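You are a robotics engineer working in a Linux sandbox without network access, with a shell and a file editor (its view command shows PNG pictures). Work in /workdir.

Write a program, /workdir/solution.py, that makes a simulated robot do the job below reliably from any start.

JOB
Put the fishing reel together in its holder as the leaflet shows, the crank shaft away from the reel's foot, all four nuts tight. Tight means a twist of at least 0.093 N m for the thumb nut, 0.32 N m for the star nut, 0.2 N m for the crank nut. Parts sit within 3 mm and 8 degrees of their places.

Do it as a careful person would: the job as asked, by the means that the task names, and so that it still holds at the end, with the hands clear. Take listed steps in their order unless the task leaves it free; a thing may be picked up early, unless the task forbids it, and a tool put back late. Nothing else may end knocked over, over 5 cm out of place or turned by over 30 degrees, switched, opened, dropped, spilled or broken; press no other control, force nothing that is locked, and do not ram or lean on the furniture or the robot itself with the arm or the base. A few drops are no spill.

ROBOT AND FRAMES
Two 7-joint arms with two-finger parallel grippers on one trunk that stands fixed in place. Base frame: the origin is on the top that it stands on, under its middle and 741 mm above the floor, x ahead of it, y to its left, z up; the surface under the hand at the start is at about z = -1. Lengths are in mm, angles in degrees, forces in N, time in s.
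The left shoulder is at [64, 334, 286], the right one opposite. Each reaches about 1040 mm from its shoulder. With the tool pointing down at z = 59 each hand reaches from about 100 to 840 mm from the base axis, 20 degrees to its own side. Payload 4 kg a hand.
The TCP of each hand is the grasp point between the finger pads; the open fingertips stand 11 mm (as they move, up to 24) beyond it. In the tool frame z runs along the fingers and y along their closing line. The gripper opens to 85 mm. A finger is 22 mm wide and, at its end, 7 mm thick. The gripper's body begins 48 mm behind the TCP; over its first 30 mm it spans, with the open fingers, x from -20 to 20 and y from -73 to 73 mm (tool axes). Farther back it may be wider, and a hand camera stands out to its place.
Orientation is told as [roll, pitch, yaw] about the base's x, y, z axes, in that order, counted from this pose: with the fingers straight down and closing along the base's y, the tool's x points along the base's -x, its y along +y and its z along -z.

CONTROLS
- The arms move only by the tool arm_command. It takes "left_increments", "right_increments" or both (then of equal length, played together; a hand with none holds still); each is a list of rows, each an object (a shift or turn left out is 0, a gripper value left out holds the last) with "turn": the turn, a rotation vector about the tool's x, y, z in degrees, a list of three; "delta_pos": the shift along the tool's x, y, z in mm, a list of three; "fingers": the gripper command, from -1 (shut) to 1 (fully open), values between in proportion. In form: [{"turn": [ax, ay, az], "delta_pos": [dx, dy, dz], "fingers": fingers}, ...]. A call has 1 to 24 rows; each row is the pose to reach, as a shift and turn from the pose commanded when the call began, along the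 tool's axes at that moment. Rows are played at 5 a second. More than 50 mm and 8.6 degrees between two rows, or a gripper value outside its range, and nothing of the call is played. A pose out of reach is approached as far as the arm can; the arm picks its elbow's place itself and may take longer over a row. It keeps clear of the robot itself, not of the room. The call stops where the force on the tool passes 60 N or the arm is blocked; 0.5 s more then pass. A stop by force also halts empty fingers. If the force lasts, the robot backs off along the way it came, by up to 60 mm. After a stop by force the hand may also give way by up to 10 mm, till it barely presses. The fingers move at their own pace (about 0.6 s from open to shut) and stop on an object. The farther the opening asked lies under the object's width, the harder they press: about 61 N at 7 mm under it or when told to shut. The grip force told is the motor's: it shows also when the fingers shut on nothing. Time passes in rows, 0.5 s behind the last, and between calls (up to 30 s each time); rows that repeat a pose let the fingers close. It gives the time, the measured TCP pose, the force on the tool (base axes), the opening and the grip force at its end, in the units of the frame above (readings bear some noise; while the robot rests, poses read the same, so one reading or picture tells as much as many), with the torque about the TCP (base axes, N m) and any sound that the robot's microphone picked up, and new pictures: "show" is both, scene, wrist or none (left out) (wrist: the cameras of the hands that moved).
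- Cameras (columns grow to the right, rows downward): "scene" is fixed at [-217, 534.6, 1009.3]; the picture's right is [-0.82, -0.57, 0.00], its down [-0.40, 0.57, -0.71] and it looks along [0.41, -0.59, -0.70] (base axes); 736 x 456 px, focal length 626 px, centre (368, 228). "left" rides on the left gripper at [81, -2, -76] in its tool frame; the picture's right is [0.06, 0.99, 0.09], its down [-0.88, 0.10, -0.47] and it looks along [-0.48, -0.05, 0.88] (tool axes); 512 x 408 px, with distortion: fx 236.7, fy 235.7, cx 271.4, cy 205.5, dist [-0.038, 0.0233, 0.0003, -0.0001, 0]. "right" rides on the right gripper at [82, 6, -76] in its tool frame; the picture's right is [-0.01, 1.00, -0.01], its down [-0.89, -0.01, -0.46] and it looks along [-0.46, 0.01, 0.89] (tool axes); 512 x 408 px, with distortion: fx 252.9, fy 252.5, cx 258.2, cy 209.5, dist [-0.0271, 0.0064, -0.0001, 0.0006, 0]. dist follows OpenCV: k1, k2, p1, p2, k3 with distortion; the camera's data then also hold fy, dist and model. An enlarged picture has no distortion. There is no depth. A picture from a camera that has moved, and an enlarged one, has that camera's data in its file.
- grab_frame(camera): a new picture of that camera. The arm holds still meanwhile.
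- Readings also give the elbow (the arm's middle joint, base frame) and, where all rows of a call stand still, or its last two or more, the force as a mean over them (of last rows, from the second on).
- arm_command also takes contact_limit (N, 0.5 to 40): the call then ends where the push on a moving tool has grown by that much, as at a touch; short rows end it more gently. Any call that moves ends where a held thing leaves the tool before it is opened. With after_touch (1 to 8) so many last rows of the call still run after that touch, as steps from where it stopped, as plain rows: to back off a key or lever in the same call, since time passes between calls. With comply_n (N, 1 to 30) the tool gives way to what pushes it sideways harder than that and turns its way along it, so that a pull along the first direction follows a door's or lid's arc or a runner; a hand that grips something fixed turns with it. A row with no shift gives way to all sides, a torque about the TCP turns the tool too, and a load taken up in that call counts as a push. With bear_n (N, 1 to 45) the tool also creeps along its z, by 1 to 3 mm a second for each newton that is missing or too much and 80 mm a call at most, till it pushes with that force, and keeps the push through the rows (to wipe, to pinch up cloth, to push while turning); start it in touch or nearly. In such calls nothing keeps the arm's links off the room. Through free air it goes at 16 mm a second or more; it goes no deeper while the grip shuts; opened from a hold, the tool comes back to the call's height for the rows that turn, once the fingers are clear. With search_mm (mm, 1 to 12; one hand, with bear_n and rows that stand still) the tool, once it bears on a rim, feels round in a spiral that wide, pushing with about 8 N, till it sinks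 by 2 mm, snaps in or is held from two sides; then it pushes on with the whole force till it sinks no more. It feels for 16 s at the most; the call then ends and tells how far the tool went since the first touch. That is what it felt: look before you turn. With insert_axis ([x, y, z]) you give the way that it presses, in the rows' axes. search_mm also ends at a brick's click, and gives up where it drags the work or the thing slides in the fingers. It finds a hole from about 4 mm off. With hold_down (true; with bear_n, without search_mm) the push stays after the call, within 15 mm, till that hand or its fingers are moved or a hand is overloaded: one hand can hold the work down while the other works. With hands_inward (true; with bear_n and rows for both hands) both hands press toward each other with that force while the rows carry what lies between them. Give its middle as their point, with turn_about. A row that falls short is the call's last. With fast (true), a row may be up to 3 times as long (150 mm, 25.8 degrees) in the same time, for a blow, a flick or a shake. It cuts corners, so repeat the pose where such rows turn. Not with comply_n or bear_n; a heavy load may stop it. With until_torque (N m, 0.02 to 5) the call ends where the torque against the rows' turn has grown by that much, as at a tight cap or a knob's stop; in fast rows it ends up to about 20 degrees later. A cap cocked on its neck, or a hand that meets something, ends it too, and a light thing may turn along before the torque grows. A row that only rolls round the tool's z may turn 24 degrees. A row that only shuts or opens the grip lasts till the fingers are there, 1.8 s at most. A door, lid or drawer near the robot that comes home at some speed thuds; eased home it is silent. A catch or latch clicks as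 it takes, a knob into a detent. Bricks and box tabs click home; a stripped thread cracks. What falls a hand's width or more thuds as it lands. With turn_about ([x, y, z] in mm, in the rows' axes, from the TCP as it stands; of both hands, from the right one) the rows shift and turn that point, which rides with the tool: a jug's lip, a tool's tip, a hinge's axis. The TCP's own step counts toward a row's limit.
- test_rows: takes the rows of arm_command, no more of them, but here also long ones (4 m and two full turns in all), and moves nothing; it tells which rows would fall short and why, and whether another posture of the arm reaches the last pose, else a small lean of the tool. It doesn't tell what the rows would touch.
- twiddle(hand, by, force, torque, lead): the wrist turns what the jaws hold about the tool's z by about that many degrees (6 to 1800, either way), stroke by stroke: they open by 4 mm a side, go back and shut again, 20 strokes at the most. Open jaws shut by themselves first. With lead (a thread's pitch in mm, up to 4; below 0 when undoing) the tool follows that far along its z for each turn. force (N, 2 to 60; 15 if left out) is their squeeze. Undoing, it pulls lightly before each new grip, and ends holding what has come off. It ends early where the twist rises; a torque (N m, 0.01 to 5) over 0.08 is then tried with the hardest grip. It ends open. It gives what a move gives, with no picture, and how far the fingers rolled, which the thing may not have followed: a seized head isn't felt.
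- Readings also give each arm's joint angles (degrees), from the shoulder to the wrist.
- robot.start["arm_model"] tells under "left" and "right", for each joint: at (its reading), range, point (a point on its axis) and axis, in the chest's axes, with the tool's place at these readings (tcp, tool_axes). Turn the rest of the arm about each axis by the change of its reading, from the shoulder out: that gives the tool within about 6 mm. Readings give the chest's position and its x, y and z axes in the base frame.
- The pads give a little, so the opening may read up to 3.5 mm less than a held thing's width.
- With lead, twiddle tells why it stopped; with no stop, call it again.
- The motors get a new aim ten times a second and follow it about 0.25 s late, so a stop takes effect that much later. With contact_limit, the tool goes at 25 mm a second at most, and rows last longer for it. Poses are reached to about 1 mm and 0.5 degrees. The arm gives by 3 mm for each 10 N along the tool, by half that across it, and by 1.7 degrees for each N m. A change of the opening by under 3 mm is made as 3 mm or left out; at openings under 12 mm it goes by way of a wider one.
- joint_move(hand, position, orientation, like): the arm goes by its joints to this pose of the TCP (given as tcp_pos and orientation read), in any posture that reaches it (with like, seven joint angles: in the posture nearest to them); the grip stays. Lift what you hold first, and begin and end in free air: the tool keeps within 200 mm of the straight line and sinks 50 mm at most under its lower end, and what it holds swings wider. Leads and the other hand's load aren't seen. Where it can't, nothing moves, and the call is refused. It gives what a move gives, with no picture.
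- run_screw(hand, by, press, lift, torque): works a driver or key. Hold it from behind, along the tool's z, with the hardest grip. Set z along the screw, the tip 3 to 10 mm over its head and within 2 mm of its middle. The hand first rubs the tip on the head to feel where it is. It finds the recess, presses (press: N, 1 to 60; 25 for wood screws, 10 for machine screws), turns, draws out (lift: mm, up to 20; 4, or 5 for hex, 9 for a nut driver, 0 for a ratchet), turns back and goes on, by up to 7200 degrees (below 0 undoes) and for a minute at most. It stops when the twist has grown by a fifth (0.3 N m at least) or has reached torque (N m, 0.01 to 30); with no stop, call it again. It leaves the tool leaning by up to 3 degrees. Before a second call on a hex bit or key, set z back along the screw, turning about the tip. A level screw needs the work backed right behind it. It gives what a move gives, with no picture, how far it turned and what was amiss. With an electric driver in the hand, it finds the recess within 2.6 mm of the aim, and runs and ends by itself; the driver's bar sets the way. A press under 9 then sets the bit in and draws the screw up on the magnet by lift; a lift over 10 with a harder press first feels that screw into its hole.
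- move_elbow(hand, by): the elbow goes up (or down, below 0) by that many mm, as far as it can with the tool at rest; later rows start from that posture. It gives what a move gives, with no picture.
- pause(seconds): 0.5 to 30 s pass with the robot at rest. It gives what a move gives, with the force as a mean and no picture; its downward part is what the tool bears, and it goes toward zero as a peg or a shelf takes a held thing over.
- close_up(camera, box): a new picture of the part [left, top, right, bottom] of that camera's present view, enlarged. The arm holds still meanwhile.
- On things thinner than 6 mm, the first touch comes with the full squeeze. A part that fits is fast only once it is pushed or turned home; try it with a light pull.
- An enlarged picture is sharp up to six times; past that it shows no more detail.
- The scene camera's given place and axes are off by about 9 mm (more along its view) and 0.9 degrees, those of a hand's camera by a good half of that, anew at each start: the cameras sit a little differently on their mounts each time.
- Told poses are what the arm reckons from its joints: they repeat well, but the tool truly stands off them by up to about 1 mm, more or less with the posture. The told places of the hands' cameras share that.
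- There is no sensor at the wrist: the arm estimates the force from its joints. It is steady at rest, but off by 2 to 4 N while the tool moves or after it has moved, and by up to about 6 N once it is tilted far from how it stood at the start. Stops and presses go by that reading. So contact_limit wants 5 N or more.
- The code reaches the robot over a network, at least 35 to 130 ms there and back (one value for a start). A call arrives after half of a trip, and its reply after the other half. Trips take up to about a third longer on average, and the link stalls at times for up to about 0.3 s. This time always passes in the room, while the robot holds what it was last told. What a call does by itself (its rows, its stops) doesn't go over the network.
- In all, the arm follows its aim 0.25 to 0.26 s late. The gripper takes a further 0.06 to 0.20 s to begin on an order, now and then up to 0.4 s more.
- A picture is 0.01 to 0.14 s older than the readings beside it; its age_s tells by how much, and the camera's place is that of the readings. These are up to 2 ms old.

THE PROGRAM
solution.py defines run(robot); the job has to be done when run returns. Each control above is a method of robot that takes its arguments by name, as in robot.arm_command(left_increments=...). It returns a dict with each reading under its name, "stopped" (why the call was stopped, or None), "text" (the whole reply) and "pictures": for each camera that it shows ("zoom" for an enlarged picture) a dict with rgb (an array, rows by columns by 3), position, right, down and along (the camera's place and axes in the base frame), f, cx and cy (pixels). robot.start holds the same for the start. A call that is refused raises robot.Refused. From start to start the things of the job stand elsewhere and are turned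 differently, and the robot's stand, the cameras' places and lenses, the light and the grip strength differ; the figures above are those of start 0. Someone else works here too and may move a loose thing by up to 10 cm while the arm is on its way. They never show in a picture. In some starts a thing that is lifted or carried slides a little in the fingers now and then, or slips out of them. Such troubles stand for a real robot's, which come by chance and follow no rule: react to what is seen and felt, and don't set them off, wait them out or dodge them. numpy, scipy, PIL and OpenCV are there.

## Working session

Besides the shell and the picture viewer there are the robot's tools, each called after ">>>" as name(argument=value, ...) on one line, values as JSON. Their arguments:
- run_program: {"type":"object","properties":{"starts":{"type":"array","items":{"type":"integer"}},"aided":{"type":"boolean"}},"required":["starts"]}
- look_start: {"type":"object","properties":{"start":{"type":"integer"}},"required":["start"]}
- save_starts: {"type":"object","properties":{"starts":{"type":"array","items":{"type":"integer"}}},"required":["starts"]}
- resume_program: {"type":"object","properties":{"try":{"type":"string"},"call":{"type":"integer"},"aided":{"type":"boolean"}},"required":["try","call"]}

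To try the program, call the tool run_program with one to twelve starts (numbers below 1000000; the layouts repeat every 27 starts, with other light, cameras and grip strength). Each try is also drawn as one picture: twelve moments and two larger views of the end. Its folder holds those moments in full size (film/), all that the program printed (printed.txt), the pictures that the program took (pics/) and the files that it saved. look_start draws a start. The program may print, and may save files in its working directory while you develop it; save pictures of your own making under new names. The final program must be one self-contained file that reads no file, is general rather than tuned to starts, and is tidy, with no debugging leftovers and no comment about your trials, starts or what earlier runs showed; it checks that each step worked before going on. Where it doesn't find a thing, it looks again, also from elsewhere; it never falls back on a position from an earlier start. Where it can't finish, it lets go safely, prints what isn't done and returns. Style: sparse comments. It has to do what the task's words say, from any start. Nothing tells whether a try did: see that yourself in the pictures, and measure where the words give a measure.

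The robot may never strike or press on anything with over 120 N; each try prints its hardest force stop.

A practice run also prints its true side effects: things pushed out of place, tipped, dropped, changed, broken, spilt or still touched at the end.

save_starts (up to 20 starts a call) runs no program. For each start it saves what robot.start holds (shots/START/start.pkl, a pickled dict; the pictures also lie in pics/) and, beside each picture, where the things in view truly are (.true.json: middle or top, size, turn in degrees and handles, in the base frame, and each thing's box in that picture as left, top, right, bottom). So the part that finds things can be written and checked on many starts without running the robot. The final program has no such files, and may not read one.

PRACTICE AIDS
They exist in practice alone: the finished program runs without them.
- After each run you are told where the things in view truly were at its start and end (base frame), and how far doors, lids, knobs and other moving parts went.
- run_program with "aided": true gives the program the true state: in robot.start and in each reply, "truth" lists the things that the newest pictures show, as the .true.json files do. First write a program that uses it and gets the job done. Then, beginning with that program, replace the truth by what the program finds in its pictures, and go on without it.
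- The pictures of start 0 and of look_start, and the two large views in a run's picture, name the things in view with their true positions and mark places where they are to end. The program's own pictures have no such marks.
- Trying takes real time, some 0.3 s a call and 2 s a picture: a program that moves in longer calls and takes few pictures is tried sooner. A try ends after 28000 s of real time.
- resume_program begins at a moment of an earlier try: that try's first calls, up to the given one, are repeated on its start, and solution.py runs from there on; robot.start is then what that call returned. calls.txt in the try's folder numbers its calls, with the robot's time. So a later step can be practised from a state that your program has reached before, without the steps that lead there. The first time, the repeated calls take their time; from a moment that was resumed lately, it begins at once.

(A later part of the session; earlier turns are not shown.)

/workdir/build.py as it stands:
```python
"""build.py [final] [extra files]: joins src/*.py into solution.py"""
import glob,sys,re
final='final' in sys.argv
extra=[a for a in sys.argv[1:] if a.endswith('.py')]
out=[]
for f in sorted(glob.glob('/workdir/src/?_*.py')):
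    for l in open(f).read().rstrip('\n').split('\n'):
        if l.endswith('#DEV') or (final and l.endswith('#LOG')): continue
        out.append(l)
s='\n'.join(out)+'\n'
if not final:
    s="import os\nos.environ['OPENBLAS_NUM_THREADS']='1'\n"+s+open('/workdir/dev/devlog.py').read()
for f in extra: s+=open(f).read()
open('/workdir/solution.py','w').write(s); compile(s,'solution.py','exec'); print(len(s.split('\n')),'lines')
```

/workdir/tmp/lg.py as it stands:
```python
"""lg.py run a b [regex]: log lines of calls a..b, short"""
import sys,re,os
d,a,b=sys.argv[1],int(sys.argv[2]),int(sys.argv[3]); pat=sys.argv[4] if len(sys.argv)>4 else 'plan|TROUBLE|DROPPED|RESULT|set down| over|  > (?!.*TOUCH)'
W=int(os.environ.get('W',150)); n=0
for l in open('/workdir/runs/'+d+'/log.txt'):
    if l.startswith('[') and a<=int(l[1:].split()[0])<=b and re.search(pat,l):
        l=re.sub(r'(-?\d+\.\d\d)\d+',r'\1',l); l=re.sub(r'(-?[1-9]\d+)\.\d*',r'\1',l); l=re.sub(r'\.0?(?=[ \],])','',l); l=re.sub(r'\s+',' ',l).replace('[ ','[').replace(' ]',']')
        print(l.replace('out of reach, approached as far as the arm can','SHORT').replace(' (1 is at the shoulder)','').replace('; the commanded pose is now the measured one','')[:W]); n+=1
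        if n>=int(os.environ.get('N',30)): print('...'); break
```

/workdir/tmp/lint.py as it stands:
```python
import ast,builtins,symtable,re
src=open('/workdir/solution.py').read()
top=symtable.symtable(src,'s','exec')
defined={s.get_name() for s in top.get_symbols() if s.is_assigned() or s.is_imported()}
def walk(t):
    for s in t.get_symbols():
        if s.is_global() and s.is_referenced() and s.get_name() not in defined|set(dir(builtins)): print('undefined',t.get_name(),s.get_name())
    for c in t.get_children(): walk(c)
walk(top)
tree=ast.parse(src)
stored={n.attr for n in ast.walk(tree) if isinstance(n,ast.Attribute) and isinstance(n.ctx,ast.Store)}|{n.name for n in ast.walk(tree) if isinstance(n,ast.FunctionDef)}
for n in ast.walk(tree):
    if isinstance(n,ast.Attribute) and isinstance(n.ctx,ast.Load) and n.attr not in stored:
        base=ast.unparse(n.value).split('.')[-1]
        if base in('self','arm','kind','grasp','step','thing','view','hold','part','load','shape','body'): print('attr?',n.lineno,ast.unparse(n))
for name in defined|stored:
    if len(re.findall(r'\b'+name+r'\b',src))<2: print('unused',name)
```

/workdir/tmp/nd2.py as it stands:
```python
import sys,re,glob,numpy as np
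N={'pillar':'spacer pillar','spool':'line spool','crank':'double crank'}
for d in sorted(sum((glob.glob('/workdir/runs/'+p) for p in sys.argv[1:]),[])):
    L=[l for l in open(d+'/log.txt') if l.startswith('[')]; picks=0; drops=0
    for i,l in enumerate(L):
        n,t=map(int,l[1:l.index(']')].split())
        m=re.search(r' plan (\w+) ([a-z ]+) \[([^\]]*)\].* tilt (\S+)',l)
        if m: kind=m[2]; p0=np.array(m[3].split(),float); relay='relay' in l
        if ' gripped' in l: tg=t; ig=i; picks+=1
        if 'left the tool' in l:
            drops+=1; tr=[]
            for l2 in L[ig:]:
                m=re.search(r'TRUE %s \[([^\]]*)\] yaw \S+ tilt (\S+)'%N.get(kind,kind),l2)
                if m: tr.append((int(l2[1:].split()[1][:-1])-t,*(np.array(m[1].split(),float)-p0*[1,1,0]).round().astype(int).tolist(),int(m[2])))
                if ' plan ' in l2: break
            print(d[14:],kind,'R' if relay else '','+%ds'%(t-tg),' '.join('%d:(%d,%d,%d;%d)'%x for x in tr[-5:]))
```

```bash
cd /workdir && grep -h END runs/031_*/log.txt; free -m; python3 build.py && python3 tmp/lint.py | grep -v "undefined top"; cd tmp && timeout 500 python3 td.py 1 6 2>&1 | tail -8 | cut -c1-200
```

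```text
[1134 1681] END 80.86 rss 259
[1165 1723] END 72.5 rss 248
[1281 1867] END 174.71 rss 314
[1177 1632] END 61.81 rss 258
[1586 1749] END 181.31 rss 256
[1099 1617] END 60.8 rss 240
[1142 1726] END 80.36 rss 242
[1271 1889] END 68.34 rss 243
               total        used        free      shared  buff/cache   available
Mem:            3984         428        3171          13         680        3556
Swap:              0           0           0
2268 lines
unused __getattr__
large gear 90 1 1 1 1 1 1 19 s
drag collar 0 0 0 0 0 0 1 6 s
drag collar 109 1 1 2 1 1 2 28 s
drag collar 180 3 3 2 3 2 2 187 s
gear cover 0 1 0 0 0 0 1 10 s
thumb nut 0 1 0 0 0 0 0 5 s
thumb nut 90 2 2 1 [F0 7,10,90,341 is] 2 1 23 s
star nut 0 0 0 0 0 1 0 9 s
```

```bash
cd /workdir && cp -r src old/src_032; df -h /workdir | tail -1; du -sh runs
```

```text
/dev/vda        252G   11G   71G  14% /
9.3G	runs
```

>>> run_program(starts=[108,110,114,116,117,120,121,125,126,128], aided=true)

```text
start 108: the program ran to its end; ended at 2206 s after 1402 calls; force stops 0; side effects: none; picture: runs/032_start108/film.png
truly, at the start (base frame, mm): spacer pillar middle [417.0, -141.0, 19.0], turned -127.0 degrees; spacer pillar middle [163.0, -73.0, 19.0], turned 52.0 degrees; spacer pillar middle [248.0, -303.0, 35.0], turned 94.0 degrees; line spool middle [486.0, -168.0, 34.0], turned 42.0 degrees; bridge plate middle [163.0, 57.0, 31.0], turned 72.0 degrees; small gear middle [390.0, -410.0, 5.0], turned 11.0 degrees; large gear middle [459.0, -372.0, 3.0], turned -25.0 degrees; drag collar middle [426.0, -182.0, 8.0], turned 129.0 degrees; gear cover middle [197.0, -419.0, 12.0], turned -9.0 degrees; double crank middle [183.0, -286.0, 14.0], turned 91.0 degrees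; thumb nut middle [258.0, -153.0, 6.0], turned 73.0 degrees; thumb nut middle [311.0, -131.0, 6.0], turned -134.0 degrees; star nut middle [347.0, -467.0, 5.0], turned -44.0 degrees; crank nut middle [421.0, -512.0, 7.0], turned -19.0 degrees; fishing line carton middle [647.0, -743.0, 39.0], turned -96.0 degrees; spool block middle [427.0, -18.0, 12.0], turned -103.0 degrees
truly, at the end (base frame, mm): spacer pillar middle [277.0, -259.0, 55.0], turned -160.0 degrees; spacer pillar middle [314.0, -299.0, 55.0], turned 51.0 degrees; spacer pillar middle [318.0, -221.0, 55.0], turned 16.0 degrees; line spool middle [316.0, -260.0, 58.0], turned -112.0 degrees; bridge plate middle [316.0, -260.0, 107.0], turned -92.0 degrees; small gear middle [316.0, -261.0, 87.0], turned 3.0 degrees; large gear middle [293.0, -259.0, 85.0], turned -19.0 degrees; drag collar middle [293.0, -260.0, 99.0], turned -140.0 degrees; gear cover middle [316.0, -261.0, 94.0], turned -92.0 degrees; double crank middle [293.0, -260.0, 136.0], turned -93.0 degrees; thumb nut middle [315.0, -299.0, 105.0], turned 155.0 degrees; thumb nut middle [318.0, -221.0, 106.0], turned 16.0 degrees; star nut middle [292.0, -259.0, 114.0], turned 98.0 degrees; crank nut middle [293.0, -260.0, 137.0], turned 121.0 degrees
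Trying anew: the right arm was held up on its way.
Trying anew: the right arm was held up on its way.

start 110: the program ran to its end; ended at 1741 s after 1198 calls; force stops 0; side effects: none; picture: runs/032_start110/film.png
truly, at the start (base frame, mm): spacer pillar middle [349.0, 86.0, 11.0], turned 101.0 degrees; spacer pillar middle [139.0, 90.0, 11.0], turned -43.0 degrees; spacer pillar middle [169.0, -145.0, 11.0], turned 149.0 degrees; line spool middle [317.0, 252.0, 26.0], turned 120.0 degrees; bridge plate middle [-54.0, 168.0, 23.0], turned 63.0 degrees; small gear middle [173.0, 321.0, -3.0], turned 48.0 degrees; large gear middle [202.0, 89.0, -4.0], turned 110.0 degrees; drag collar middle [279.0, -237.0, 1.0], turned -3.0 degrees; gear cover middle [421.0, -121.0, 5.0], turned -132.0 degrees; double crank middle [375.0, 141.0, 7.0], turned -67.0 degrees; thumb nut middle [500.0, -29.0, -2.0], turned -7.0 degrees; thumb nut middle [475.0, -272.0, -2.0], turned -63.0 degrees; star nut middle [597.0, -181.0, -3.0], turned 96.0 degrees; crank nut middle [102.0, 90.0, 0.0], turned 140.0 degrees; leaflet middle [586.0, 145.0, 124.0], turned -48.0 degrees; reel frame middle [289.0, -7.0, 55.0], turned -52.0 degrees
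truly, at the end (base frame, mm): spacer pillar middle [261.0, 22.0, 47.0], turned 107.0 degrees; spacer pillar middle [252.0, -32.0, 47.0], turned -7.0 degrees; spacer pillar middle [307.0, -40.0, 47.0], turned 170.0 degrees; line spool middle [283.0, -9.0, 50.0], turned -174.0 degrees; bridge plate middle [284.0, -9.0, 99.0], turned -53.0 degrees; small gear middle [283.0, -9.0, 79.0], turned -109.0 degrees; large gear middle [265.0, -24.0, 77.0], turned 57.0 degrees; drag collar middle [265.0, -23.0, 91.0], turned -71.0 degrees; gear cover middle [283.0, -9.0, 86.0], turned -54.0 degrees; double crank middle [266.0, -24.0, 128.0], turned -55.0 degrees; thumb nut middle [261.0, 22.0, 98.0], turned 51.0 degrees; thumb nut middle [307.0, -40.0, 98.0], turned -9.0 degrees; star nut middle [265.0, -24.0, 107.0], turned -175.0 degrees; crank nut middle [265.0, -24.0, 129.0], turned -175.0 degrees; float carton middle [267.0, 515.0, 131.0], turned -163.0 degrees

start 114: the program ran to its end; ended at 1943 s after 1439 calls; force stops 0; side effects: none; picture: runs/032_start114/film.png
truly, at the start (base frame, mm): spacer pillar middle [211.0, -49.0, 16.0], turned 142.0 degrees; spacer pillar middle [181.0, -224.0, 16.0], turned 132.0 degrees; spacer pillar middle [482.0, 120.0, 16.0], turned -33.0 degrees; line spool middle [486.0, -358.0, 31.0], turned 178.0 degrees; bridge plate middle [311.0, 122.0, 28.0], turned -144.0 degrees; small gear middle [342.0, -540.0, 2.0], turned -84.0 degrees; large gear middle [430.0, -563.0, 0.0], turned 96.0 degrees; drag collar middle [263.0, -13.0, 5.0], turned 169.0 degrees; gear cover middle [179.0, -558.0, 9.0], turned -16.0 degrees; double crank middle [198.0, -359.0, 11.0], turned -101.0 degrees; thumb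 nut middle [342.0, -112.0, 3.0], turned 69.0 degrees; thumb nut middle [360.0, -371.0, 3.0], turned -51.0 degrees; star nut middle [410.0, -361.0, 2.0], turned 51.0 degrees; crank nut middle [520.0, -221.0, 4.0], turned 74.0 degrees; spool block middle [376.0, 8.0, 9.0], turned -123.0 degrees; fishing line carton middle [677.0, -690.0, 36.0], turned -105.0 degrees
truly, at the end (base frame, mm): spacer pillar middle [348.0, -253.0, 52.0], turned -65.0 degrees; line spool middle [349.0, -214.0, 55.0], turned -97.0 degrees; bridge plate middle [349.0, -214.0, 104.0], turned -92.0 degrees; drag collar middle [325.0, -213.0, 96.0], turned 106.0 degrees; gear cover middle [349.0, -215.0, 91.0], turned -92.0 degrees; double crank middle [325.0, -214.0, 133.0], turned 87.0 degrees; thumb nut middle [348.0, -253.0, 103.0], turned -135.0 degrees; thumb nut middle [351.0, -175.0, 103.0], turned -70.0 degrees; star nut middle [325.0, -213.0, 112.0], turned 161.0 degrees; crank nut middle [325.0, -213.0, 134.0], turned 153.0 degrees
Trying anew: the right arm was held up on its way.
Trying anew: the right arm was held up on its way.
Trying anew: the left arm was held up on its way.

start 116: the program ran to its end; ended at 1966 s after 1436 calls; force stops 0; side effects: none; picture: runs/032_start116/film.png
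truly, at the start (base frame, mm): spacer pillar middle [598.0, 98.0, 14.0], turned -134.0 degrees; spacer pillar middle [451.0, 42.0, 14.0], turned 176.0 degrees; spacer pillar middle [707.0, 407.0, 14.0], turned -19.0 degrees; line spool middle [568.0, 180.0, 29.0], turned 73.0 degrees; bridge plate middle [579.0, 456.0, 26.0], turned -46.0 degrees; small gear middle [540.0, 315.0, 0.0], turned -133.0 degrees; large gear middle [379.0, 350.0, -1.0], turned 25.0 degrees; drag collar middle [276.0, 95.0, 4.0], turned -94.0 degrees; gear cover middle [282.0, -36.0, 8.0], turned 17.0 degrees; double crank middle [429.0, -127.0, 10.0], turned 150.0 degrees; thumb nut middle [464.0, -42.0, 1.0], turned -122.0 degrees; thumb nut middle [268.0, 248.0, 1.0], turned 53.0 degrees; star nut middle [433.0, -3.0, 0.0], turned -162.0 degrees; crank nut middle [324.0, 71.0, 3.0], turned -112.0 degrees; leaflet middle [686.0, -13.0, 127.0], turned -128.0 degrees; reel frame middle [434.0, 188.0, 58.0], turned -129.0 degrees
truly, at the end (base frame, mm): spacer pillar middle [457.0, 222.0, 50.0], turned -55.0 degrees; spacer pillar middle [402.0, 218.0, 50.0], turned -119.0 degrees; spacer pillar middle [405.0, 163.0, 50.0], turned -75.0 degrees; line spool middle [431.0, 192.0, 53.0], turned 135.0 degrees; bridge plate middle [431.0, 192.0, 102.0], turned -131.0 degrees; small gear middle [430.0, 192.0, 82.0], turned 173.0 degrees; large gear middle [413.0, 208.0, 81.0], turned -133.0 degrees; drag collar middle [413.0, 208.0, 95.0], turned 30.0 degrees; gear cover middle [430.0, 193.0, 90.0], turned -131.0 degrees; double crank middle [413.0, 207.0, 132.0], turned 52.0 degrees; thumb nut middle [457.0, 222.0, 101.0], turned -11.0 degrees; thumb nut middle [405.0, 163.0, 101.0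], turned 46.0 degrees; star nut middle [413.0, 207.0, 110.0], turned -27.0 degrees; crank nut middle [413.0, 207.0, 133.0], turned -17.0 degrees; fishing line carton middle [396.0, -382.0, 34.0], turned -122.0 degrees
Trying anew: the spool did not come up.

start 117: the program ran to its end; ended at 2197 s after 1449 calls; force stops 0; side effects: none; picture: runs/032_start117/film.png
truly, at the start (base frame, mm): spacer pillar middle [443.0, -89.0, 12.0], turned -162.0 degrees; spacer pillar middle [482.0, 56.0, 12.0], turned -97.0 degrees; spacer pillar middle [489.0, 239.0, 12.0], turned 121.0 degrees; line spool middle [450.0, -203.0, 27.0], turned 140.0 degrees; bridge plate middle [381.0, 344.0, 24.0], turned -16.0 degrees; large gear middle [120.0, -236.0, -3.0], turned -59.0 degrees; drag collar middle [194.0, -106.0, 2.0], turned -24.0 degrees; gear cover middle [391.0, -369.0, 6.0], turned -75.0 degrees; double crank middle [257.0, -171.0, 8.0], turned 47.0 degrees; thumb nut middle [525.0, 54.0, -1.0], turned 83.0 degrees; thumb nut middle [261.0, 92.0, -1.0], turned 82.0 degrees; star nut middle [459.0, 9.0, -2.0], turned 88.0 degrees; crank nut middle [343.0, 96.0, 1.0], turned -64.0 degrees; leaflet middle [661.0, 64.0, 125.0], turned -80.0 degrees; spool block middle [417.0, 162.0, 5.0], turned -86.0 degrees; reel frame middle [357.0, -43.0, 56.0], turned -85.0 degrees
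truly, at the end (base frame, mm): spacer pillar middle [312.0, -44.0, 48.0], turned 141.0 degrees; spacer pillar middle [353.0, -81.0, 48.0], turned -50.0 degrees; spacer pillar middle [350.0, -3.0, 48.0], turned 94.0 degrees; line spool middle [352.0, -42.0, 51.0], turned -147.0 degrees; bridge plate middle [351.0, -42.0, 100.0], turned -87.0 degrees; drag collar middle [327.0, -43.0, 92.0], turned 48.0 degrees; gear cover middle [351.0, -42.0, 87.0], turned -88.0 degrees; double crank middle [327.0, -44.0, 129.0], turned 90.0 degrees; thumb nut middle [353.0, -81.0, 99.0], turned -38.0 degrees; thumb nut middle [350.0, -3.0, 99.0], turned 144.0 degrees; star nut middle [327.0, -44.0, 108.0], turned -112.0 degrees; crank nut middle [327.0, -44.0, 130.0], turned 21.0 degrees
Trying anew: the right arm was held up on its way.
Trying anew: the fingers missed the star nut.
Trying anew: the star nut could not be picked up.
Trying anew: the fingers missed the star nut.

start 120: the program ran to its end; ended at 1725 s after 1171 calls; force stops 0; side effects: none; picture: runs/032_start120/film.png
truly, at the start (base frame, mm): spacer pillar middle [466.0, 293.0, 11.0], turned -175.0 degrees; spacer pillar middle [408.0, 95.0, 11.0], turned 161.0 degrees; spacer pillar middle [514.0, 546.0, 11.0], turned 24.0 degrees; line spool middle [337.0, 427.0, 26.0], turned -56.0 degrees; bridge plate middle [200.0, 521.0, 23.0], turned -113.0 degrees; small gear middle [298.0, -59.0, -3.0], turned -39.0 degrees; large gear middle [515.0, 238.0, -5.0], turned 21.0 degrees; drag collar middle [520.0, 422.0, 0.0], turned -80.0 degrees; gear cover middle [191.0, -105.0, 4.0], turned 161.0 degrees; double crank middle [372.0, -153.0, 6.0], turned -176.0 degrees; thumb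 nut middle [474.0, 113.0, -2.0], turned 0.0 degrees; thumb nut middle [154.0, 384.0, -2.0], turned 101.0 degrees; star nut middle [221.0, 237.0, -3.0], turned -34.0 degrees; crank nut middle [205.0, 174.0, -1.0], turned 2.0 degrees; spool block middle [457.0, 440.0, 4.0], turned -94.0 degrees; float carton middle [732.0, 700.0, 41.0], turned -111.0 degrees
truly, at the end (base frame, mm): spacer pillar middle [334.0, 230.0, 47.0], turned 134.0 degrees; spacer pillar middle [376.0, 265.0, 47.0], turned 158.0 degrees; spacer pillar middle [369.0, 188.0, 47.0], turned -72.0 degrees; line spool middle [373.0, 226.0, 50.0], turned -165.0 degrees; bridge plate middle [372.0, 225.0, 99.0], turned -95.0 degrees; large gear middle [348.0, 228.0, 77.0], turned 28.0 degrees; drag collar middle [348.0, 228.0, 91.0], turned -85.0 degrees; gear cover middle [372.0, 225.0, 86.0], turned -96.0 degrees; double crank middle [348.0, 228.0, 128.0], turned 85.0 degrees; thumb nut middle [377.0, 265.0, 98.0], turned 99.0 degrees; star nut middle [348.0, 228.0, 107.0], turned 24.0 degrees; crank nut middle [348.0, 228.0, 129.0], turned 79.0 degrees

start 121: the program ran to its end; ended at 1743 s after 1177 calls; force stops 0; side effects: none; picture: runs/032_start121/film.png
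truly, at the start (base frame, mm): spacer pillar middle [470.0, 285.0, 14.0], turned 53.0 degrees; spacer pillar middle [414.0, 278.0, 14.0], turned -83.0 degrees; spacer pillar middle [392.0, -127.0, 30.0], turned -40.0 degrees; line spool middle [492.0, -162.0, 29.0], turned 160.0 degrees; bridge plate middle [326.0, 236.0, 26.0], turned 6.0 degrees; small gear middle [514.0, 258.0, 0.0], turned 167.0 degrees; large gear middle [223.0, -72.0, -1.0], turned 29.0 degrees; drag collar middle [117.0, 2.0, 4.0], turned -138.0 degrees; gear cover middle [193.0, -147.0, 8.0], turned -69.0 degrees; double crank middle [375.0, -412.0, 10.0], turned 103.0 degrees; thumb nut middle [361.0, -181.0, 1.0], turned 17.0 degrees; thumb nut middle [263.0, 125.0, 1.0], turned -35.0 degrees; star nut middle [377.0, -266.0, 0.0], turned 93.0 degrees; crank nut middle [91.0, -252.0, 3.0], turned 49.0 degrees; leaflet middle [678.0, -25.0, 127.0], turned -90.0 degrees; fishing line carton middle [690.0, -515.0, 34.0], turned -68.0 degrees
truly, at the end (base frame, mm): spacer pillar middle [359.0, -96.0, 50.0], turned -55.0 degrees; spacer pillar middle [321.0, -56.0, 50.0], turned -144.0 degrees; spacer pillar middle [361.0, -18.0, 50.0], turned -11.0 degrees; line spool middle [360.0, -57.0, 53.0], turned -126.0 degrees; bridge plate middle [361.0, -57.0, 102.0], turned -91.0 degrees; small gear middle [361.0, -57.0, 82.0], turned -86.0 degrees; drag collar middle [337.0, -56.0, 94.0], turned 101.0 degrees; gear cover middle [360.0, -57.0, 89.0], turned -91.0 degrees; double crank middle [337.0, -57.0, 131.0], turned -91.0 degrees; thumb nut middle [359.0, -96.0, 101.0], turned 77.0 degrees; thumb nut middle [361.0, -18.0, 101.0], turned 36.0 degrees; star nut middle [337.0, -56.0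, 110.0], turned -163.0 degrees; crank nut middle [337.0, -56.0, 132.0], turned -48.0 degrees

start 125: the program ran to its end; ended at 1715 s after 1217 calls; force stops 0; side effects: none; picture: runs/032_start125/film.png
truly, at the start (base frame, mm): spacer pillar middle [441.0, 245.0, 20.0], turned -157.0 degrees; spacer pillar middle [467.0, -83.0, 20.0], turned 126.0 degrees; spacer pillar middle [499.0, -73.0, 20.0], turned 92.0 degrees; line spool middle [157.0, -102.0, 35.0], turned 151.0 degrees; bridge plate middle [132.0, 186.0, 32.0], turned 173.0 degrees; small gear middle [459.0, -402.0, 6.0], turned 128.0 degrees; large gear middle [405.0, -249.0, 4.0], turned 113.0 degrees; drag collar middle [448.0, -325.0, 9.0], turned 11.0 degrees; gear cover middle [268.0, -346.0, 13.0], turned 142.0 degrees; double crank middle [236.0, -224.0, 15.0], turned -136.0 degrees; thumb nut middle [190.0, 64.0, 7.0], turned -11.0 degrees; thumb nut middle [164.0, -202.0, 7.0], turned -53.0 degrees; star nut middle [458.0, 4.0, 6.0], turned -76.0 degrees; crank nut middle [530.0, 186.0, 8.0], turned -155.0 degrees; fishing line carton middle [664.0, -538.0, 40.0], turned -85.0 degrees; leaflet middle [689.0, -101.0, 132.0], turned -96.0 degrees
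truly, at the end (base frame, mm): spacer pillar middle [312.0, -60.0, 55.0], turned -176.0 degrees; spacer pillar middle [349.0, -101.0, 55.0], turned 167.0 degrees; spacer pillar middle [354.0, -23.0, 55.0], turned 118.0 degrees; bridge plate middle [351.0, -62.0, 107.0], turned -94.0 degrees; large gear middle [328.0, -60.0, 86.0], turned 165.0 degrees; drag collar middle [328.0, -60.0, 100.0], turned 8.0 degrees; gear cover middle [352.0, -63.0, 95.0], turned -94.0 degrees; double crank middle [327.0, -60.0, 137.0], turned -98.0 degrees; thumb nut middle [355.0, -23.0, 106.0], turned 46.0 degrees; star nut middle [327.0, -60.0, 115.0], turned -8.0 degrees; crank nut middle [327.0, -60.0, 138.0], turned -138.0 degrees
Trying anew: the spool has moved.

start 126: the program ran to its end; ended at 2392 s after 1714 calls; force stops 0; side effects: none; picture: runs/032_start126/film.png
truly, at the start (base frame, mm): spacer pillar middle [504.0, 355.0, 16.0], turned -79.0 degrees; spacer pillar middle [554.0, 298.0, 16.0], turned 75.0 degrees; spacer pillar middle [293.0, 548.0, 16.0], turned -121.0 degrees; line spool middle [368.0, 434.0, 31.0], turned 7.0 degrees; bridge plate middle [404.0, 567.0, 28.0], turned -90.0 degrees; small gear middle [233.0, 193.0, 2.0], turned 6.0 degrees; large gear middle [153.0, -119.0, 1.0], turned 35.0 degrees; drag collar middle [445.0, 59.0, 6.0], turned 20.0 degrees; gear cover middle [185.0, 42.0, 10.0], turned 134.0 degrees; double crank middle [464.0, -75.0, 12.0], turned 20.0 degrees; thumb nut middle [296.0, 346.0, 3.0], turned 2.0 degrees; thumb nut middle [492.0, 315.0, 3.0], turned 107.0 degrees; star nut middle [532.0, 41.0, 2.0], turned 24.0 degrees; crank nut middle [178.0, 346.0, 5.0], turned -43.0 degrees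; spool block middle [457.0, 423.0, 9.0], turned -95.0 degrees; reel frame middle [372.0, 210.0, 60.0], turned -95.0 degrees
truly, at the end (base frame, mm): spacer pillar middle [328.0, 218.0, 52.0], turned -87.0 degrees; spacer pillar middle [372.0, 250.0, 52.0], turned 53.0 degrees; spacer pillar middle [361.0, 174.0, 52.0], turned 171.0 degrees; line spool middle [367.0, 212.0, 55.0], turned -106.0 degrees; bridge plate middle [367.0, 212.0, 104.0], turned -98.0 degrees; small gear middle [366.0, 212.0, 84.0], turned -60.0 degrees; drag collar middle [343.0, 215.0, 96.0], turned 41.0 degrees; gear cover middle [366.0, 212.0, 91.0], turned -98.0 degrees; double crank middle [343.0, 215.0, 133.0], turned 81.0 degrees; thumb nut middle [361.0, 173.0, 103.0], turned 90.0 degrees; thumb nut middle [372.0, 251.0, 103.0], turned 132.0 degrees; star nut middle [343.0, 215.0, 112.0], turned 133.0 degrees; crank nut middle [343.0, 215.0, 134.0], turned -86.0 degrees
Trying anew: the left arm was held up on its way.
Trying anew: the left arm was held up on its way.
Trying anew: the large gear has moved.
Trying anew: the left arm was held up on its way.
Trying anew: the left arm was held up on its way.
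Trying anew: the right arm was held up on its way.
Trying anew: the left arm was held up on its way.

start 128: the program ran to its end; ended at 1900 s after 1383 calls; force stops 0; side effects: none; picture: runs/032_start128/film.png
truly, at the start (base frame, mm): spacer pillar middle [373.0, 301.0, 15.0], turned 143.0 degrees; spacer pillar middle [374.0, -18.0, 15.0], turned 103.0 degrees; spacer pillar middle [441.0, 173.0, 15.0], turned -96.0 degrees; line spool middle [657.0, 92.0, 30.0], turned -1.0 degrees; bridge plate middle [332.0, 395.0, 27.0], turned 48.0 degrees; small gear middle [485.0, 165.0, 1.0], turned -151.0 degrees; large gear middle [266.0, 190.0, -1.0], turned 50.0 degrees; drag collar middle [74.0, 154.0, 4.0], turned -109.0 degrees; gear cover middle [190.0, 44.0, 8.0], turned -143.0 degrees; double crank middle [265.0, -88.0, 10.0], turned 165.0 degrees; thumb nut middle [407.0, -86.0, 2.0], turned 83.0 degrees; thumb nut middle [523.0, 71.0, 2.0], turned 162.0 degrees; star nut middle [526.0, 15.0, 1.0], turned -77.0 degrees; crank nut middle [317.0, -143.0, 3.0], turned -117.0 degrees; reel frame middle [379.0, 100.0, 59.0], turned -139.0 degrees; leaflet middle [563.0, -182.0, 127.0], turned -138.0 degrees
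truly, at the end (base frame, mm): spacer pillar middle [407.0, 129.0, 51.0], turned 138.0 degrees; spacer pillar middle [347.0, 81.0, 51.0], turned 141.0 degrees; spacer pillar middle [352.0, 135.0, 51.0], turned -71.0 degrees; line spool middle [377.0, 105.0, 54.0], turned 52.0 degrees; bridge plate middle [377.0, 105.0, 103.0], turned -141.0 degrees; small gear middle [377.0, 105.0, 83.0], turned 130.0 degrees; large gear middle [362.0, 123.0, 81.0], turned 82.0 degrees; drag collar middle [362.0, 123.0, 95.0], turned 2.0 degrees; gear cover middle [377.0, 104.0, 90.0], turned -141.0 degrees; double crank middle [362.0, 122.0, 132.0], turned -144.0 degrees; thumb nut middle [407.0, 130.0, 102.0], turned 170.0 degrees; thumb nut middle [347.0, 81.0, 101.0], turned -176.0 degrees; star nut middle [362.0, 123.0, 110.0], turned -8.0 degrees; crank nut middle [362.0, 123.0, 133.0], turned -10.0 degrees; fishing line carton middle [246.0, -459.0, 75.0], turned -142.0 degrees
Trying anew: the right arm was held up on its way.
Trying anew: the left arm was held up on its way.
```

```bash
cd /workdir; for s in 108 110 114 116 117 120 121 125 126 128; do python3 tmp/st.py 032_start$s | cut -c1-330; done; python3 tmp/nd2.py "032*" | cut -c1-160 | tail -20
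```

```text
032_start108 3 spool@316 369s: R0 slip !on_its_way^ study(.6>.47 89=90) L90>22c22^ study(.66>.61 21=22) L22>0^ study(.62>.62 0=0) L0
6 large gear@630 112s: R0 slip !on_its_way^ study(.55>.6 0=0) R0
13 crank nut@1263 238s: R0 retry1.99
032_start110 4 bridge plate@382 132s: R0>0 L0 retry21.7
032_start114 10 thumb nut@730 377s: R0>0 slip !on_its_way^^^ study(.38>.39 90=90)^^ R90>0 R0 slip !on_its_way^ study(.49>.6 0=180) R0
12 crank@1127 248s: L0 slip !on_its_way^^ study(.44>.39 91=91)^^ R91>0 R0
032_start116 3 spool@334 96s: L0 slip !not_come_up^ study(.61>.62 0=0) L0
12 crank@966 378s: R0 UNSEEN^^^^^^^^^^^^^^ study(.46>.09 91x)
032_start117 11 star nut@824 731s: R0 slip !on_its_way^ study(.56>.61 179=180) R180>179c23^ study(.52>.61 179=180) L180>76 L180>76 !the_star_nut^ study(.5>.59 179=179) L180>76 R180>179c32 study(.59>.59 179=179) L180>76 R180>180c34^ study(.52>.59 179=180) R180>76 R179>76 R179>76 !be_picked_up R179>76 !the_star_nut^ study(.56>.53 
032_start120 4 bridge plate@398 139s: L0>0 L0 retry21.87 retry21.55 retry35.93 retry21.12
032_start121 7 drag collar@489 105s: R0>0 R0 retry47.97
032_start125 3 spool@318 196s: L0 !spool_has_moved^ study(.66>.58 21=22) L21>0^ study(.64>.62 0=0) L0
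4 bridge plate@453 88s: R0 retry21.53 retry20.81 retry35.97
9 thumb nut@719 200s: study(.5>.58 0=0) L0
032_start126 6 large gear@422 369s: L0 slip !on_its_way^ study(.63>.6 0=0) L0 slip !on_its_way^ study(.61>.6 0=0) L0 !gear_has_moved^ study(.66>.61 0=0) L0>0 L0
8 gear cover@716 103s: L0 slip !on_its_way^ study(.66>.66 0=0) L0
9 thumb nut@797 229s: L0 slip !on_its_way^ study(.58>.52 0=0) L0
13 crank nut@1243 666s: R0>0 slip !on_its_way^^^ study(.29> 0x)^^ study(.26>.06 179x)^ study(.59>.54 0=0) L0 study(.54>.57 0=0) L0 slip !on_its_way^ study(.55>.54 179=180) L180>90c20^ study(.52>.47 89=90) L90>0 L0
032_start128 7 drag collar@531 484s: R0 slip !on_its_way^ study(.58>.52 109=110) R109>109c26^ study(.7>.57 109=110) R109>109c33^ study(.6>.5 109=110) L109>30 slip !on_its_way^ study(.65>.58 109=110) L109>30^ study(.56>.61 0=0) L0
032_start108 spool  +4s -2:(-42,-33,31;78) 0:(-42,-61,27;90)
032_start108 large gear  +3s 0:(-2,8,3;0)
032_start114 thumb nut R +5s -1:(-39,-1,5;90) 0:(-61,1,5;90)
032_start114 thumb nut  +5s -2:(7,-7,3;180)
032_start114 crank  +4s -1:(47,11,5;91)
032_start116 spool  +2s 
032_start117 star nut  +5s -1:(27,-7,-2;180)
032_start126 large gear  +3s -2:(-18,-4,1;0)
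032_start126 large gear  +3s -2:(24,13,3;0)
032_start126 gear cover  +3s -2:(1,3,10;0)
032_start126 thumb nut  +7s -4:(-2,-6,3;0)
032_start126 crank nut R +9s -3:(-43,-410,5;6)
032_start126 crank nut  +12s -9:(0,0,176;0) -6:(198,171,8;33) 0:(231,144,5;180)
032_start128 drag collar  +4s -1:(53,-20,5;110)
032_start128 drag collar R +17s -14:(0,-1,166;108) -13:(112,-2,170;85) -8:(232,69,179;37) -2:(260,99,92;30) -1:(246,60,5;111)
```

```bash
cd /workdir && W=170 N=40 python3 tmp/lg.py 032_start116 966 1030 "seen|down|reel|aimed|UNSEEN"; ls runs/032_start116/snaps | grep seencrank; W=170 N=60 python3 tmp/lg.py 032_start117 824 1300 "plan|TROUBLE|hover|  over|gripped|set down|studied"
```

```text
[966 1396] seen 0.65 [-0.18 0.25 0.34 0.17 0.22 -29] | true [0.6 0.2 0.2] yaw -0 tilt 0 
[995 1446] reel [-0.07 0.45 0.33 0.04 -0.02 -0.07] 0.73 | true [1.2 0.4 0.2] yaw 1 tilt 0 
[998 1449] reel [0.17 -0.06 0.12 0.03 -0.01 -0.03] 0.74 | true [1 0.5 0.1] yaw 1 tilt 0 
[999 1451] aimed [-0.1 -0.61 127 0.13 -0.18 -0.16] 
[1003 1458] down 0.04 sag 0.31 [-0.22 0.08 106 0.13 -0.18 -0.16] [0.4 0.8 0.4] 
[1007 1463] reel [-0.15 0.03 0.03 0.04 0.01 0.24] 0.65 | true [0.1 0.5 0] yaw 0 tilt 0 
[1008 1463] seen 0.54 [0.29 0.12 0.14 -0.14 0.02 7.56] | true [0 0.3 0.4] yaw -0 tilt 0 
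[1013 1469] reel [-0.22 -0.13 -0.11 0 -0.02 -0.53] 0.7 | true [0.4 0.7 0.2] yaw 1 tilt 0 
[1014 1469] seen 0.57 [0.51 0.39 -0.06 0.17 -0.05 8.08] | true [0.2 0.6 0.7] yaw -0 tilt 0 
[1019 1480] reel [0.07 0.12 -0.03 0 0.01 0.58] 0.68 | true [0.3 0.5 0.2] yaw 0 tilt 0 
[1020 1480] seen 0.57 [0.34 -0.15 0.14 -0.22 0.06 7.57] | true [0.4 0.2 0.6] yaw -0 tilt 0 
[1020 1480] UNSEEN 
1008_seencrank.jpg
1014_seencrank.jpg
1020_seencrank.jpg
1428_seencrank_nut.jpg
[824 1191] plan right star nut [460 6.1 -1.91] slant 0.1 spin 180 tilt 0 later 0 open 56 cost 2.15 
[830 1201] hover 0.59 [-2.56 1.78 -0.03 0.03 0.07 -0.17] 
[832 1205] over 0.57 [-0.29 0.12 -0.56 -0.31 0.46 0.06] z -0.09 | true [1.3 1 0.5] yaw 0 tilt 0 
[837 1210] gripped 41 0.57 [0.63 -0.35 -0.02 -0.14 0.07 -0.12] bias [0.17 0.01 -0.19 -0.03 0.12 -0.01] at [0.62 -0.35 18] 
[842 1216] TROUBLE the right arm was held up on its way 
[869 1246] studied star nut 0.04 0.56 -> 179 0.61 [485 -2.91 -1.35] | true [1.3 1.9 -0.7] yaw -1 tilt 180 
[869 1246] plan right star nut [485 -2.91 -1.35] slant 179 spin 0 tilt -179 later 179 open 56 cost 23 relay 
[877 1264] hover 0.61 [-0.15 1.08 -0.89 -0.07 0.08 -0.15] 
[879 1268] over 0.57 [-0.16 0.64 -0.17 -0.41 0.04 0.21] z 12 | true [1.6 0.2 0.4] yaw -1 tilt 180 
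[884 1273] gripped 41 0.56 [-0.2 -0.32 -0.07 0.17 -0.35 0.32] bias [0.25 0.01 -0.27 0.01 0.09 0.02] at [-6.83 -0.46 20] 
[893 1286] set down [1.06 -0.34 0.39 0.24 0.09 0.15] [491 -222 3.59] 179 
[923 1331] studied star nut 0 0.52 -> 179 0.61 [492 -224 -0.57] | true [1.2 1.9 -1.4] yaw 0 tilt 180 
[923 1331] plan left star nut [492 -224 -0.57] slant 179 spin 180 tilt 135 later -76 open 56 cost 13 relay 
[940 1361] hover 0.55 [1.27 1.6 -1.37 0 -0.23 -0.19] 
[940 1361] plan left star nut [494 -223 -1.94] slant 179 spin 0 tilt -124 later 76 open 56 cost 13 relay 
[945 1377] hover 0.6 [0.28 -0.59 -0.25 -0.04 0.14 -0.06] 
[947 1380] over 0.6 [0.09 -0.06 -0.16 -0.05 0.2 0.01] z 12 | true [-0.5 0.9 0.3] yaw 0 tilt 180 
[951 1387] TROUBLE the fingers missed the star nut 
[986 1435] studied star nut 0.16 0.5 -> 179 0.59 [498 -227 -0.04] | true [0.3 1.6 -2] yaw -0 tilt 179 
[986 1435] plan left star nut [498 -227 -0.04] slant 179 spin 180 tilt 134 later -76 open 56 cost 15 relay 
[1005 1468] hover 0.55 [0.21 1.48 -2.04 0.02 -0.31 -0.19] 
[1005 1468] plan right star nut [498 -226 -2.08] slant 179 spin 0 tilt 179 later -179 open 56 cost 32 relay 
[1024 1502] hover 0.57 [-0.66 -0.82 -12 -179 0.19 0.04] 
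[1038 1522] studied star nut 0.22 0.59 -> 179 0.59 [498 -227 -0.38] | true [0.4 1.9 -1.6] yaw -0 tilt 179 
[1038 1522] plan left star nut [498 -227 -0.38] slant 179 spin 180 tilt 134 later -76 open 56 cost 15 relay 
[1057 1554] hover 0.55 [0.66 1.48 -1.65 0.06 -0.32 -0.16] 
[1057 1554] plan right star nut [499 -226 -2.02] slant 179 spin 300 tilt -180 later 180 open 56 cost 34 relay 
[1076 1586] hover 0.6 [-1.08 -0.44 -0.18 -0.05 0.12 0.24] 
[1078 1590] over 0.56 [-0.06 0.27 -0.49 -0.66 0.32 0.23] z 11 | true [0.9 0.7 0.7] yaw -0 tilt 179 
[1083 1596] gripped 41 0.55 [0.27 -0.71 -0.09 -0.06 0.14 0.37] bias [0.48 0.01 -0.5 0.03 0.28 0.03] at [-6.23 -0.52 19] 
[1090 1607] set down [0.48 0.01 0.23 -0.24 -0.19 -0.26] [551 -302 3.59] 180 
[1120 1645] studied star nut 0.08 0.52 -> 179 0.59 [552 -303 -0.89] | true [0.8 0.9 -1.1] yaw -0 tilt 180 
[1120 1645] plan right star nut [552 -303 -0.89] slant 179 spin 240 tilt 135 later -76 open 56 cost 14 relay 
[1128 1659] hover 0.57 [0.69 1.35 -0.66 -0.42 -0.03 0.23] 
[1128 1659] plan right star nut [552 -302 -1.54] slant 179 spin 240 tilt 135 later -76 open 56 cost 14 relay 
[1131 1665] hover 0.54 [0.07 -0.42 0.09 -0.16 0.04 -0.06] 
[1131 1665] plan right star nut [552 -302 -1.45] slant 179 spin 240 tilt 135 later -76 open 56 cost 14 relay 
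[1134 1670] hover 0.54 [0.02 0.01 -0.07 -0.07 0 -0.07] 
[1134 1670] TROUBLE the star nut could not be picked up 
[1134 1670] plan right star nut [552 -302 -1.52] slant 179 spin 240 tilt 135 later -76 open 56 cost 14 relay 
[1137 1676] hover 0.55 [-0.05 0.24 -0.1 0.01 -0.06 0.13] 
[1139 1680] over 0.46 [-0.09 -1.47 -0.86 -0.31 0.1 0.16] z 11 | true [0.2 1.2 0.5] yaw -0 tilt 180 
[1143 1686] TROUBLE the fingers missed the star nut 
[1176 1730] studied star nut 0.08 0.56 -> 0.34 0.53 [554 -307 -2.01] | true [1.5 1.3 0] yaw 0 tilt 180 
[1176 1730] plan right star nut [554 -307 -2.01] slant 0.34 spin 180 tilt 0 later 0 open 56 cost 1.96 
[1183 1742] hover 0.52 [0.4 0.88 -1.01 0.03 0.16 0.09] 
[1185 1746] over 0.48 [0.43 0.82 0.02 0.12 -0.23 0.05] z -0.58 | true [0.6 -0.4 1] yaw 0 tilt 180 
[1190 1752] gripped 41 0.49 [0.67 0.23 0.17 -0.15 0.21 0.03] bias [-0.44 -0.01 0.54 -0.03 -0.26 -0.03] at [0.9 -0.37 18] 
[1282 1922] plan left crank [259 -174 6.91] slant 0.42 spin 0 tilt 0 later 0 open 32 cost 0.81 
```

```bash
cd /workdir && for r in $(ls runs | grep -E "^0(2[5-9]|3)"); do [ -f runs/$r/log.txt ] && grep -H "plan .* star nut .*later -\?76" runs/$r/log.txt | cut -c1-150; done; grep -h "twin star" runs/03*/log.txt runs/02[67]*/log.txt | awk '{s=$6; t=$NF; up=(s<90); tu=(t<90); print (up==tu?"right":"WRONG"), (tu?"up":"flip"), $8}' | sort | awk '{k=$1" "$2; a[k]=a[k]" "$3; n[k]++} END{for(k in a) print k, n[k], substr(a[k],1,120), "...", substr(a[k],length(a[k])-100)}'; sed -n '948,952p;1140,1144p' runs/032_start117/calls.txt | cut -c1-200;  W=170 N=40 python3 tmp/lg.py 032_start116 966 1008 "in hand|over|grip"; sed -n '1000,1007p' runs/032_start116/calls.txt | cut -c1-200
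```

```text
runs/032_start117/log.txt:[923 1331]  plan left star nut [ 492.82 -224.89   -0.57] slant 179.87 spin 180 tilt 135.08 later -76 open 56 cost 13.94 rela
runs/032_start117/log.txt:[940 1361]  plan left star nut [ 494.12 -223.29   -1.94] slant 179.68 spin 0 tilt -124.31 later 76 open 56 cost 13.6 relay
runs/032_start117/log.txt:[986 1435]  plan left star nut [ 498.73 -227.64   -0.04] slant 179.83 spin 180 tilt 134.88 later -76 open 56 cost 15.6 relay
runs/032_start117/log.txt:[1038 1522]  plan left star nut [ 498.62 -227.89   -0.38] slant 179.78 spin 180 tilt 134.87 later -76 open 56 cost 15.6 rela
runs/032_start117/log.txt:[1120 1645]  plan right star nut [ 552.16 -303.86   -0.89] slant 179.85 spin 240 tilt 135.12 later -76 open 56 cost 14.49 re
runs/032_start117/log.txt:[1128 1659]  plan right star nut [ 552.85 -302.55   -1.54] slant 179.46 spin 240 tilt 135.54 later -76 open 56 cost 14.52 re
runs/032_start117/log.txt:[1131 1665]  plan right star nut [ 552.92 -302.99   -1.45] slant 179.29 spin 240 tilt 135.7 later -76 open 56 cost 14.53 rel
runs/032_start117/log.txt:[1134 1670]  plan right star nut [ 552.94 -302.99   -1.52] slant 179.22 spin 240 tilt 135.77 later -76 open 56 cost 14.54 re
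right flip 36  0.76 0.76 0.76 0.76 0.76 0.79 0.79 0.79 0.8 0.8 0.8 0.81 0.81 0.82 0.82 0.84 0.84 0.97 0.97 0.98 0.98 0.98 0.98 0.99 0. ... 82 0.84 0.84 0.97 0.97 0.98 0.98 0.98 0.98 0.99 0.99 0.99 0.99 0.99 1.0 1.0 1.0 1.0 1.0 1.0 1.06 1.06
WRONG flip 41  0.93 0.93 0.93 0.93 0.93 0.96 0.97 0.97 0.97 0.97 0.97 0.97 0.99 0.99 0.99 0.99 0.99 1.0 1.0 1.0 1.0 1.0 1.0 1.0 1.01 1 ...  1.0 1.0 1.0 1.0 1.01 1.01 1.01 1.01 1.01 1.02 1.02 1.02 1.02 1.02 1.02 1.02 1.05 1.05 1.05 1.07 1.07
right up 216  0.69 0.69 0.69 0.69 0.69 0.7 0.7 0.7 0.7 0.7 0.7 0.7 0.7 0.71 0.71 0.71 0.71 0.71 0.71 0.71 0.71 0.72 0.72 0.72 0.72 0. ... .87 0.88 0.88 0.88 0.88 0.88 0.88 0.88 0.88 0.89 0.89 0.89 0.89 0.9 0.9 0.91 0.92 0.92 0.93 0.93 0.93
WRONG up 4  1.28 1.3 1.3 1.3 ...  1.28 1.3 1.3 1.3
948 1381.8 s arm_command
949 1384.3 s arm_command
950 1386.0 s arm_command
951 1387.0 s arm_command
952 1388.9 s arm_command
1140 1681.2 s arm_command
1141 1683.6 s arm_command
1142 1685.0 s arm_command
1143 1686.1 s arm_command
1144 1687.9 s arm_command
[977 1419] hover 0.59 [-0.23 0.95 0.17 -0.04 0.13 -0.01] 
[979 1423] over 0.59 [-0.03 -0.02 -0.06 -0.18 0.12 0.02] z 0.25 | true [0 0.2 0.2] yaw 1 tilt 0 
[984 1430] gripped 18 0.5 [0.13 -0.3 0.02 0.54 0 0.02] bias [-0.31 0.01 0.34 0.06 -0.2 0.02] at [-0.15 -0.13 21] 
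[986 1431] in hand 18 0.51 [-0.15 0.19 0.17 -0.26 -0.07 -0.1] | true [0.1 -0.5 0] yaw 1 tilt 0 
[994 1446] in hand 17 0.16 [0.58 -0.14 -0.25 0.56 0.26 -0.18] | true [0.7 0.3 -0.9] yaw 8 tilt 0 
[997 1449] in hand 17 0.16 [0.67 -0.22 -0.31 0.09 1.7 -1.11] | true [0.6 -0.2 -0.7] yaw 8 tilt 0 
[1003 1458] in hand 17 0.12 [0.42 -0.17 -0.08 0.25 0.56 -0.64] | true [0.2 -0.7 -0.1] yaw 8 tilt 0 
1000 1453.4 s arm_command
1001 1454.6 s arm_command
1002 1457.5 s arm_command
1003 1457.6 s close_up
1004 1459.7 s arm_command
1005 1461.7 s arm_command
1006 1462.9 s arm_command
1007 1463.0 s close_up
```

```bash
cd /workdir && sed -n 1,194p src/b_shape.py | grep -n "def " ; sed -n '/def outline/,/return self/p;/def prism/,/return self/p;/def tube/,/return self/p;/def edges/,/^    def /p' src/b_shape.py; python3 - <<'E'
import cv2,numpy as np,glob
fs=[glob.glob('runs/032_start117/snaps/%s_*star*'%n)[0] for n in ('0832','0837','0879','0884','0947','1139')]
ims=[cv2.resize(cv2.imread(f),(500,400)) for f in fs]
cv2.imwrite('tmp/o.png',np.vstack([np.hstack(ims[:3]),np.hstack(ims[3:])]))
E
```

```text
9:    def __init__(self):
13:    def ring(self, r, z, at=(0, 0)):
17:    def wall(self, r0, z0, r1, z1, at=(0, 0)):
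21:    def ribbed(self, r, z0, z1, count):
26:    def solid(self, r, z0, z1, at=(0, 0), bore=0):
31:    def convex(self, corners):
37:    def outline(self, corners, z):
41:    def tube(self, r, z0, z1, bore=0, chamfer=0, mouth=0, at=(0, 0)):
55:    def dome(self, r, z0, z1):
63:    def prism(self, corners, z0, z1, edges=True):
69:    def box(self, x0, x1, y0, y1, z0, z1, edges=True):
73:    def skin(self):
77:    def ball(self):
81:    def distance(self, points):
93:    def top(self, points):
105:    def hides(self, eye, points, margin=-0.06):
125:    def edges(self, eye, spacing):
163:    def __init__(self, shape, T):
167:    def centre(self):
170:    def local(self, points):
174:def in_sight(eye, points, bodies):
185:def gaps(balls, bodies, far=60):
    def outline(self, corners, z):
        self.lines += [((*a, z), (*b, z)) for a, b in zip(corners, np.roll(corners, -1, 0))]
        return self
    def tube(self, r, z0, z1, bore=0, chamfer=0, mouth=0, at=(0, 0)):
        for z, inward in ((z0, 1), (z1, -1)):
            self.ring(r - chamfer, z, at)
            if chamfer:
                self.ring(r, z + inward * chamfer, at)
            if bore:
                self.ring(bore + mouth, z, at)
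            if mouth:
                self.ring(bore, z + inward * mouth, at)
        self.solid(r - chamfer, z0, z1, at, bore + mouth)
        if chamfer or mouth:
            self.tubes.append((*at, bore, r, z0 + max(chamfer, mouth), z1 - max(chamfer, mouth)))
        return self.wall(r, z0 + chamfer, r, z1 - chamfer, at)
    def prism(self, corners, z0, z1, edges=True):
        if edges:
            self.outline(corners, z0).outline(corners, z1)
            self.lines += [((*c, z0), (*c, z1)) for c in corners]
        return self.convex([(*c, z) for c in corners for z in (z0, z1)])
    def edges(self, eye, spacing):
        """Points on the edges that are seen from eye, and the edges' directions there."""
        points, tangents = [np.zeros((0, 3))], [np.zeros((0, 3))]
        lines = self.lines + (self.ribs if abs(unit(eye)[2]) < 0.62 else [])
        for x, y, z, r in self.rings:
            count = max(8, int(2 * np.pi * r / spacing))
            out = heading(np.arange(count) * 360 / count + 37 * r)
            points.append([x, y, z] + r * out)
            tangents.append(out[:, [1, 0, 2]] * [-1, 1, 0])
        for r, z, z0 in self.domes:
            toward = unit(eye - z * Z)
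            out = apply(pose(turn=swing(Z, toward)), heading(np.arange(0, 360, np.degrees(spacing / r))))
            out = unit(out + toward * r / norm(eye - z * Z))
            out = out[z + r * out[:, 2] > z0]
            points.append(z * Z + r * out)
            tangents.append(np.cross(out, toward))
        for x, y, r0, z0, r1, z1 in self.walls:
            toward = eye[:2] - [x, y]
            cosine = (r0 + (r1 - r0) * (eye[2] - z0) / (z1 - z0)) / (norm(toward) + 1e-9)
            for sign in (1, -1) if abs(cosine) < 1 else ():
                out = heading(bearing(toward) + sign * np.degrees(np.arccos(cosine)))
                lines.append(([x, y, z0] + r0 * out, [x, y, z1] + r1 * out))
        if lines:
            a, b = np.array(lines, float).transpose(1, 0, 2)
            seen_length = norm(np.cross(b - a, unit(eye - a)), axis=1)
            counts = np.ceil(seen_length / spacing - 0.15).astype(int)
            which = np.repeat(np.arange(len(a)), counts)
            share = (np.arange(len(which)) - (np.cumsum(counts) - counts)[which] + 0.5) / counts[which]
            points.append(a[which] + share[:, None] * (b - a)[which])
            tangents.append(unit(b - a)[which])
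        points, tangents = np.vstack(points), np.vstack(tangents)
        seen = ~self.hides(eye, points)
        return points[seen], tangents[seen]


class Body:
    """A shape at a place."""

    def __init__(self, shape, T):
```

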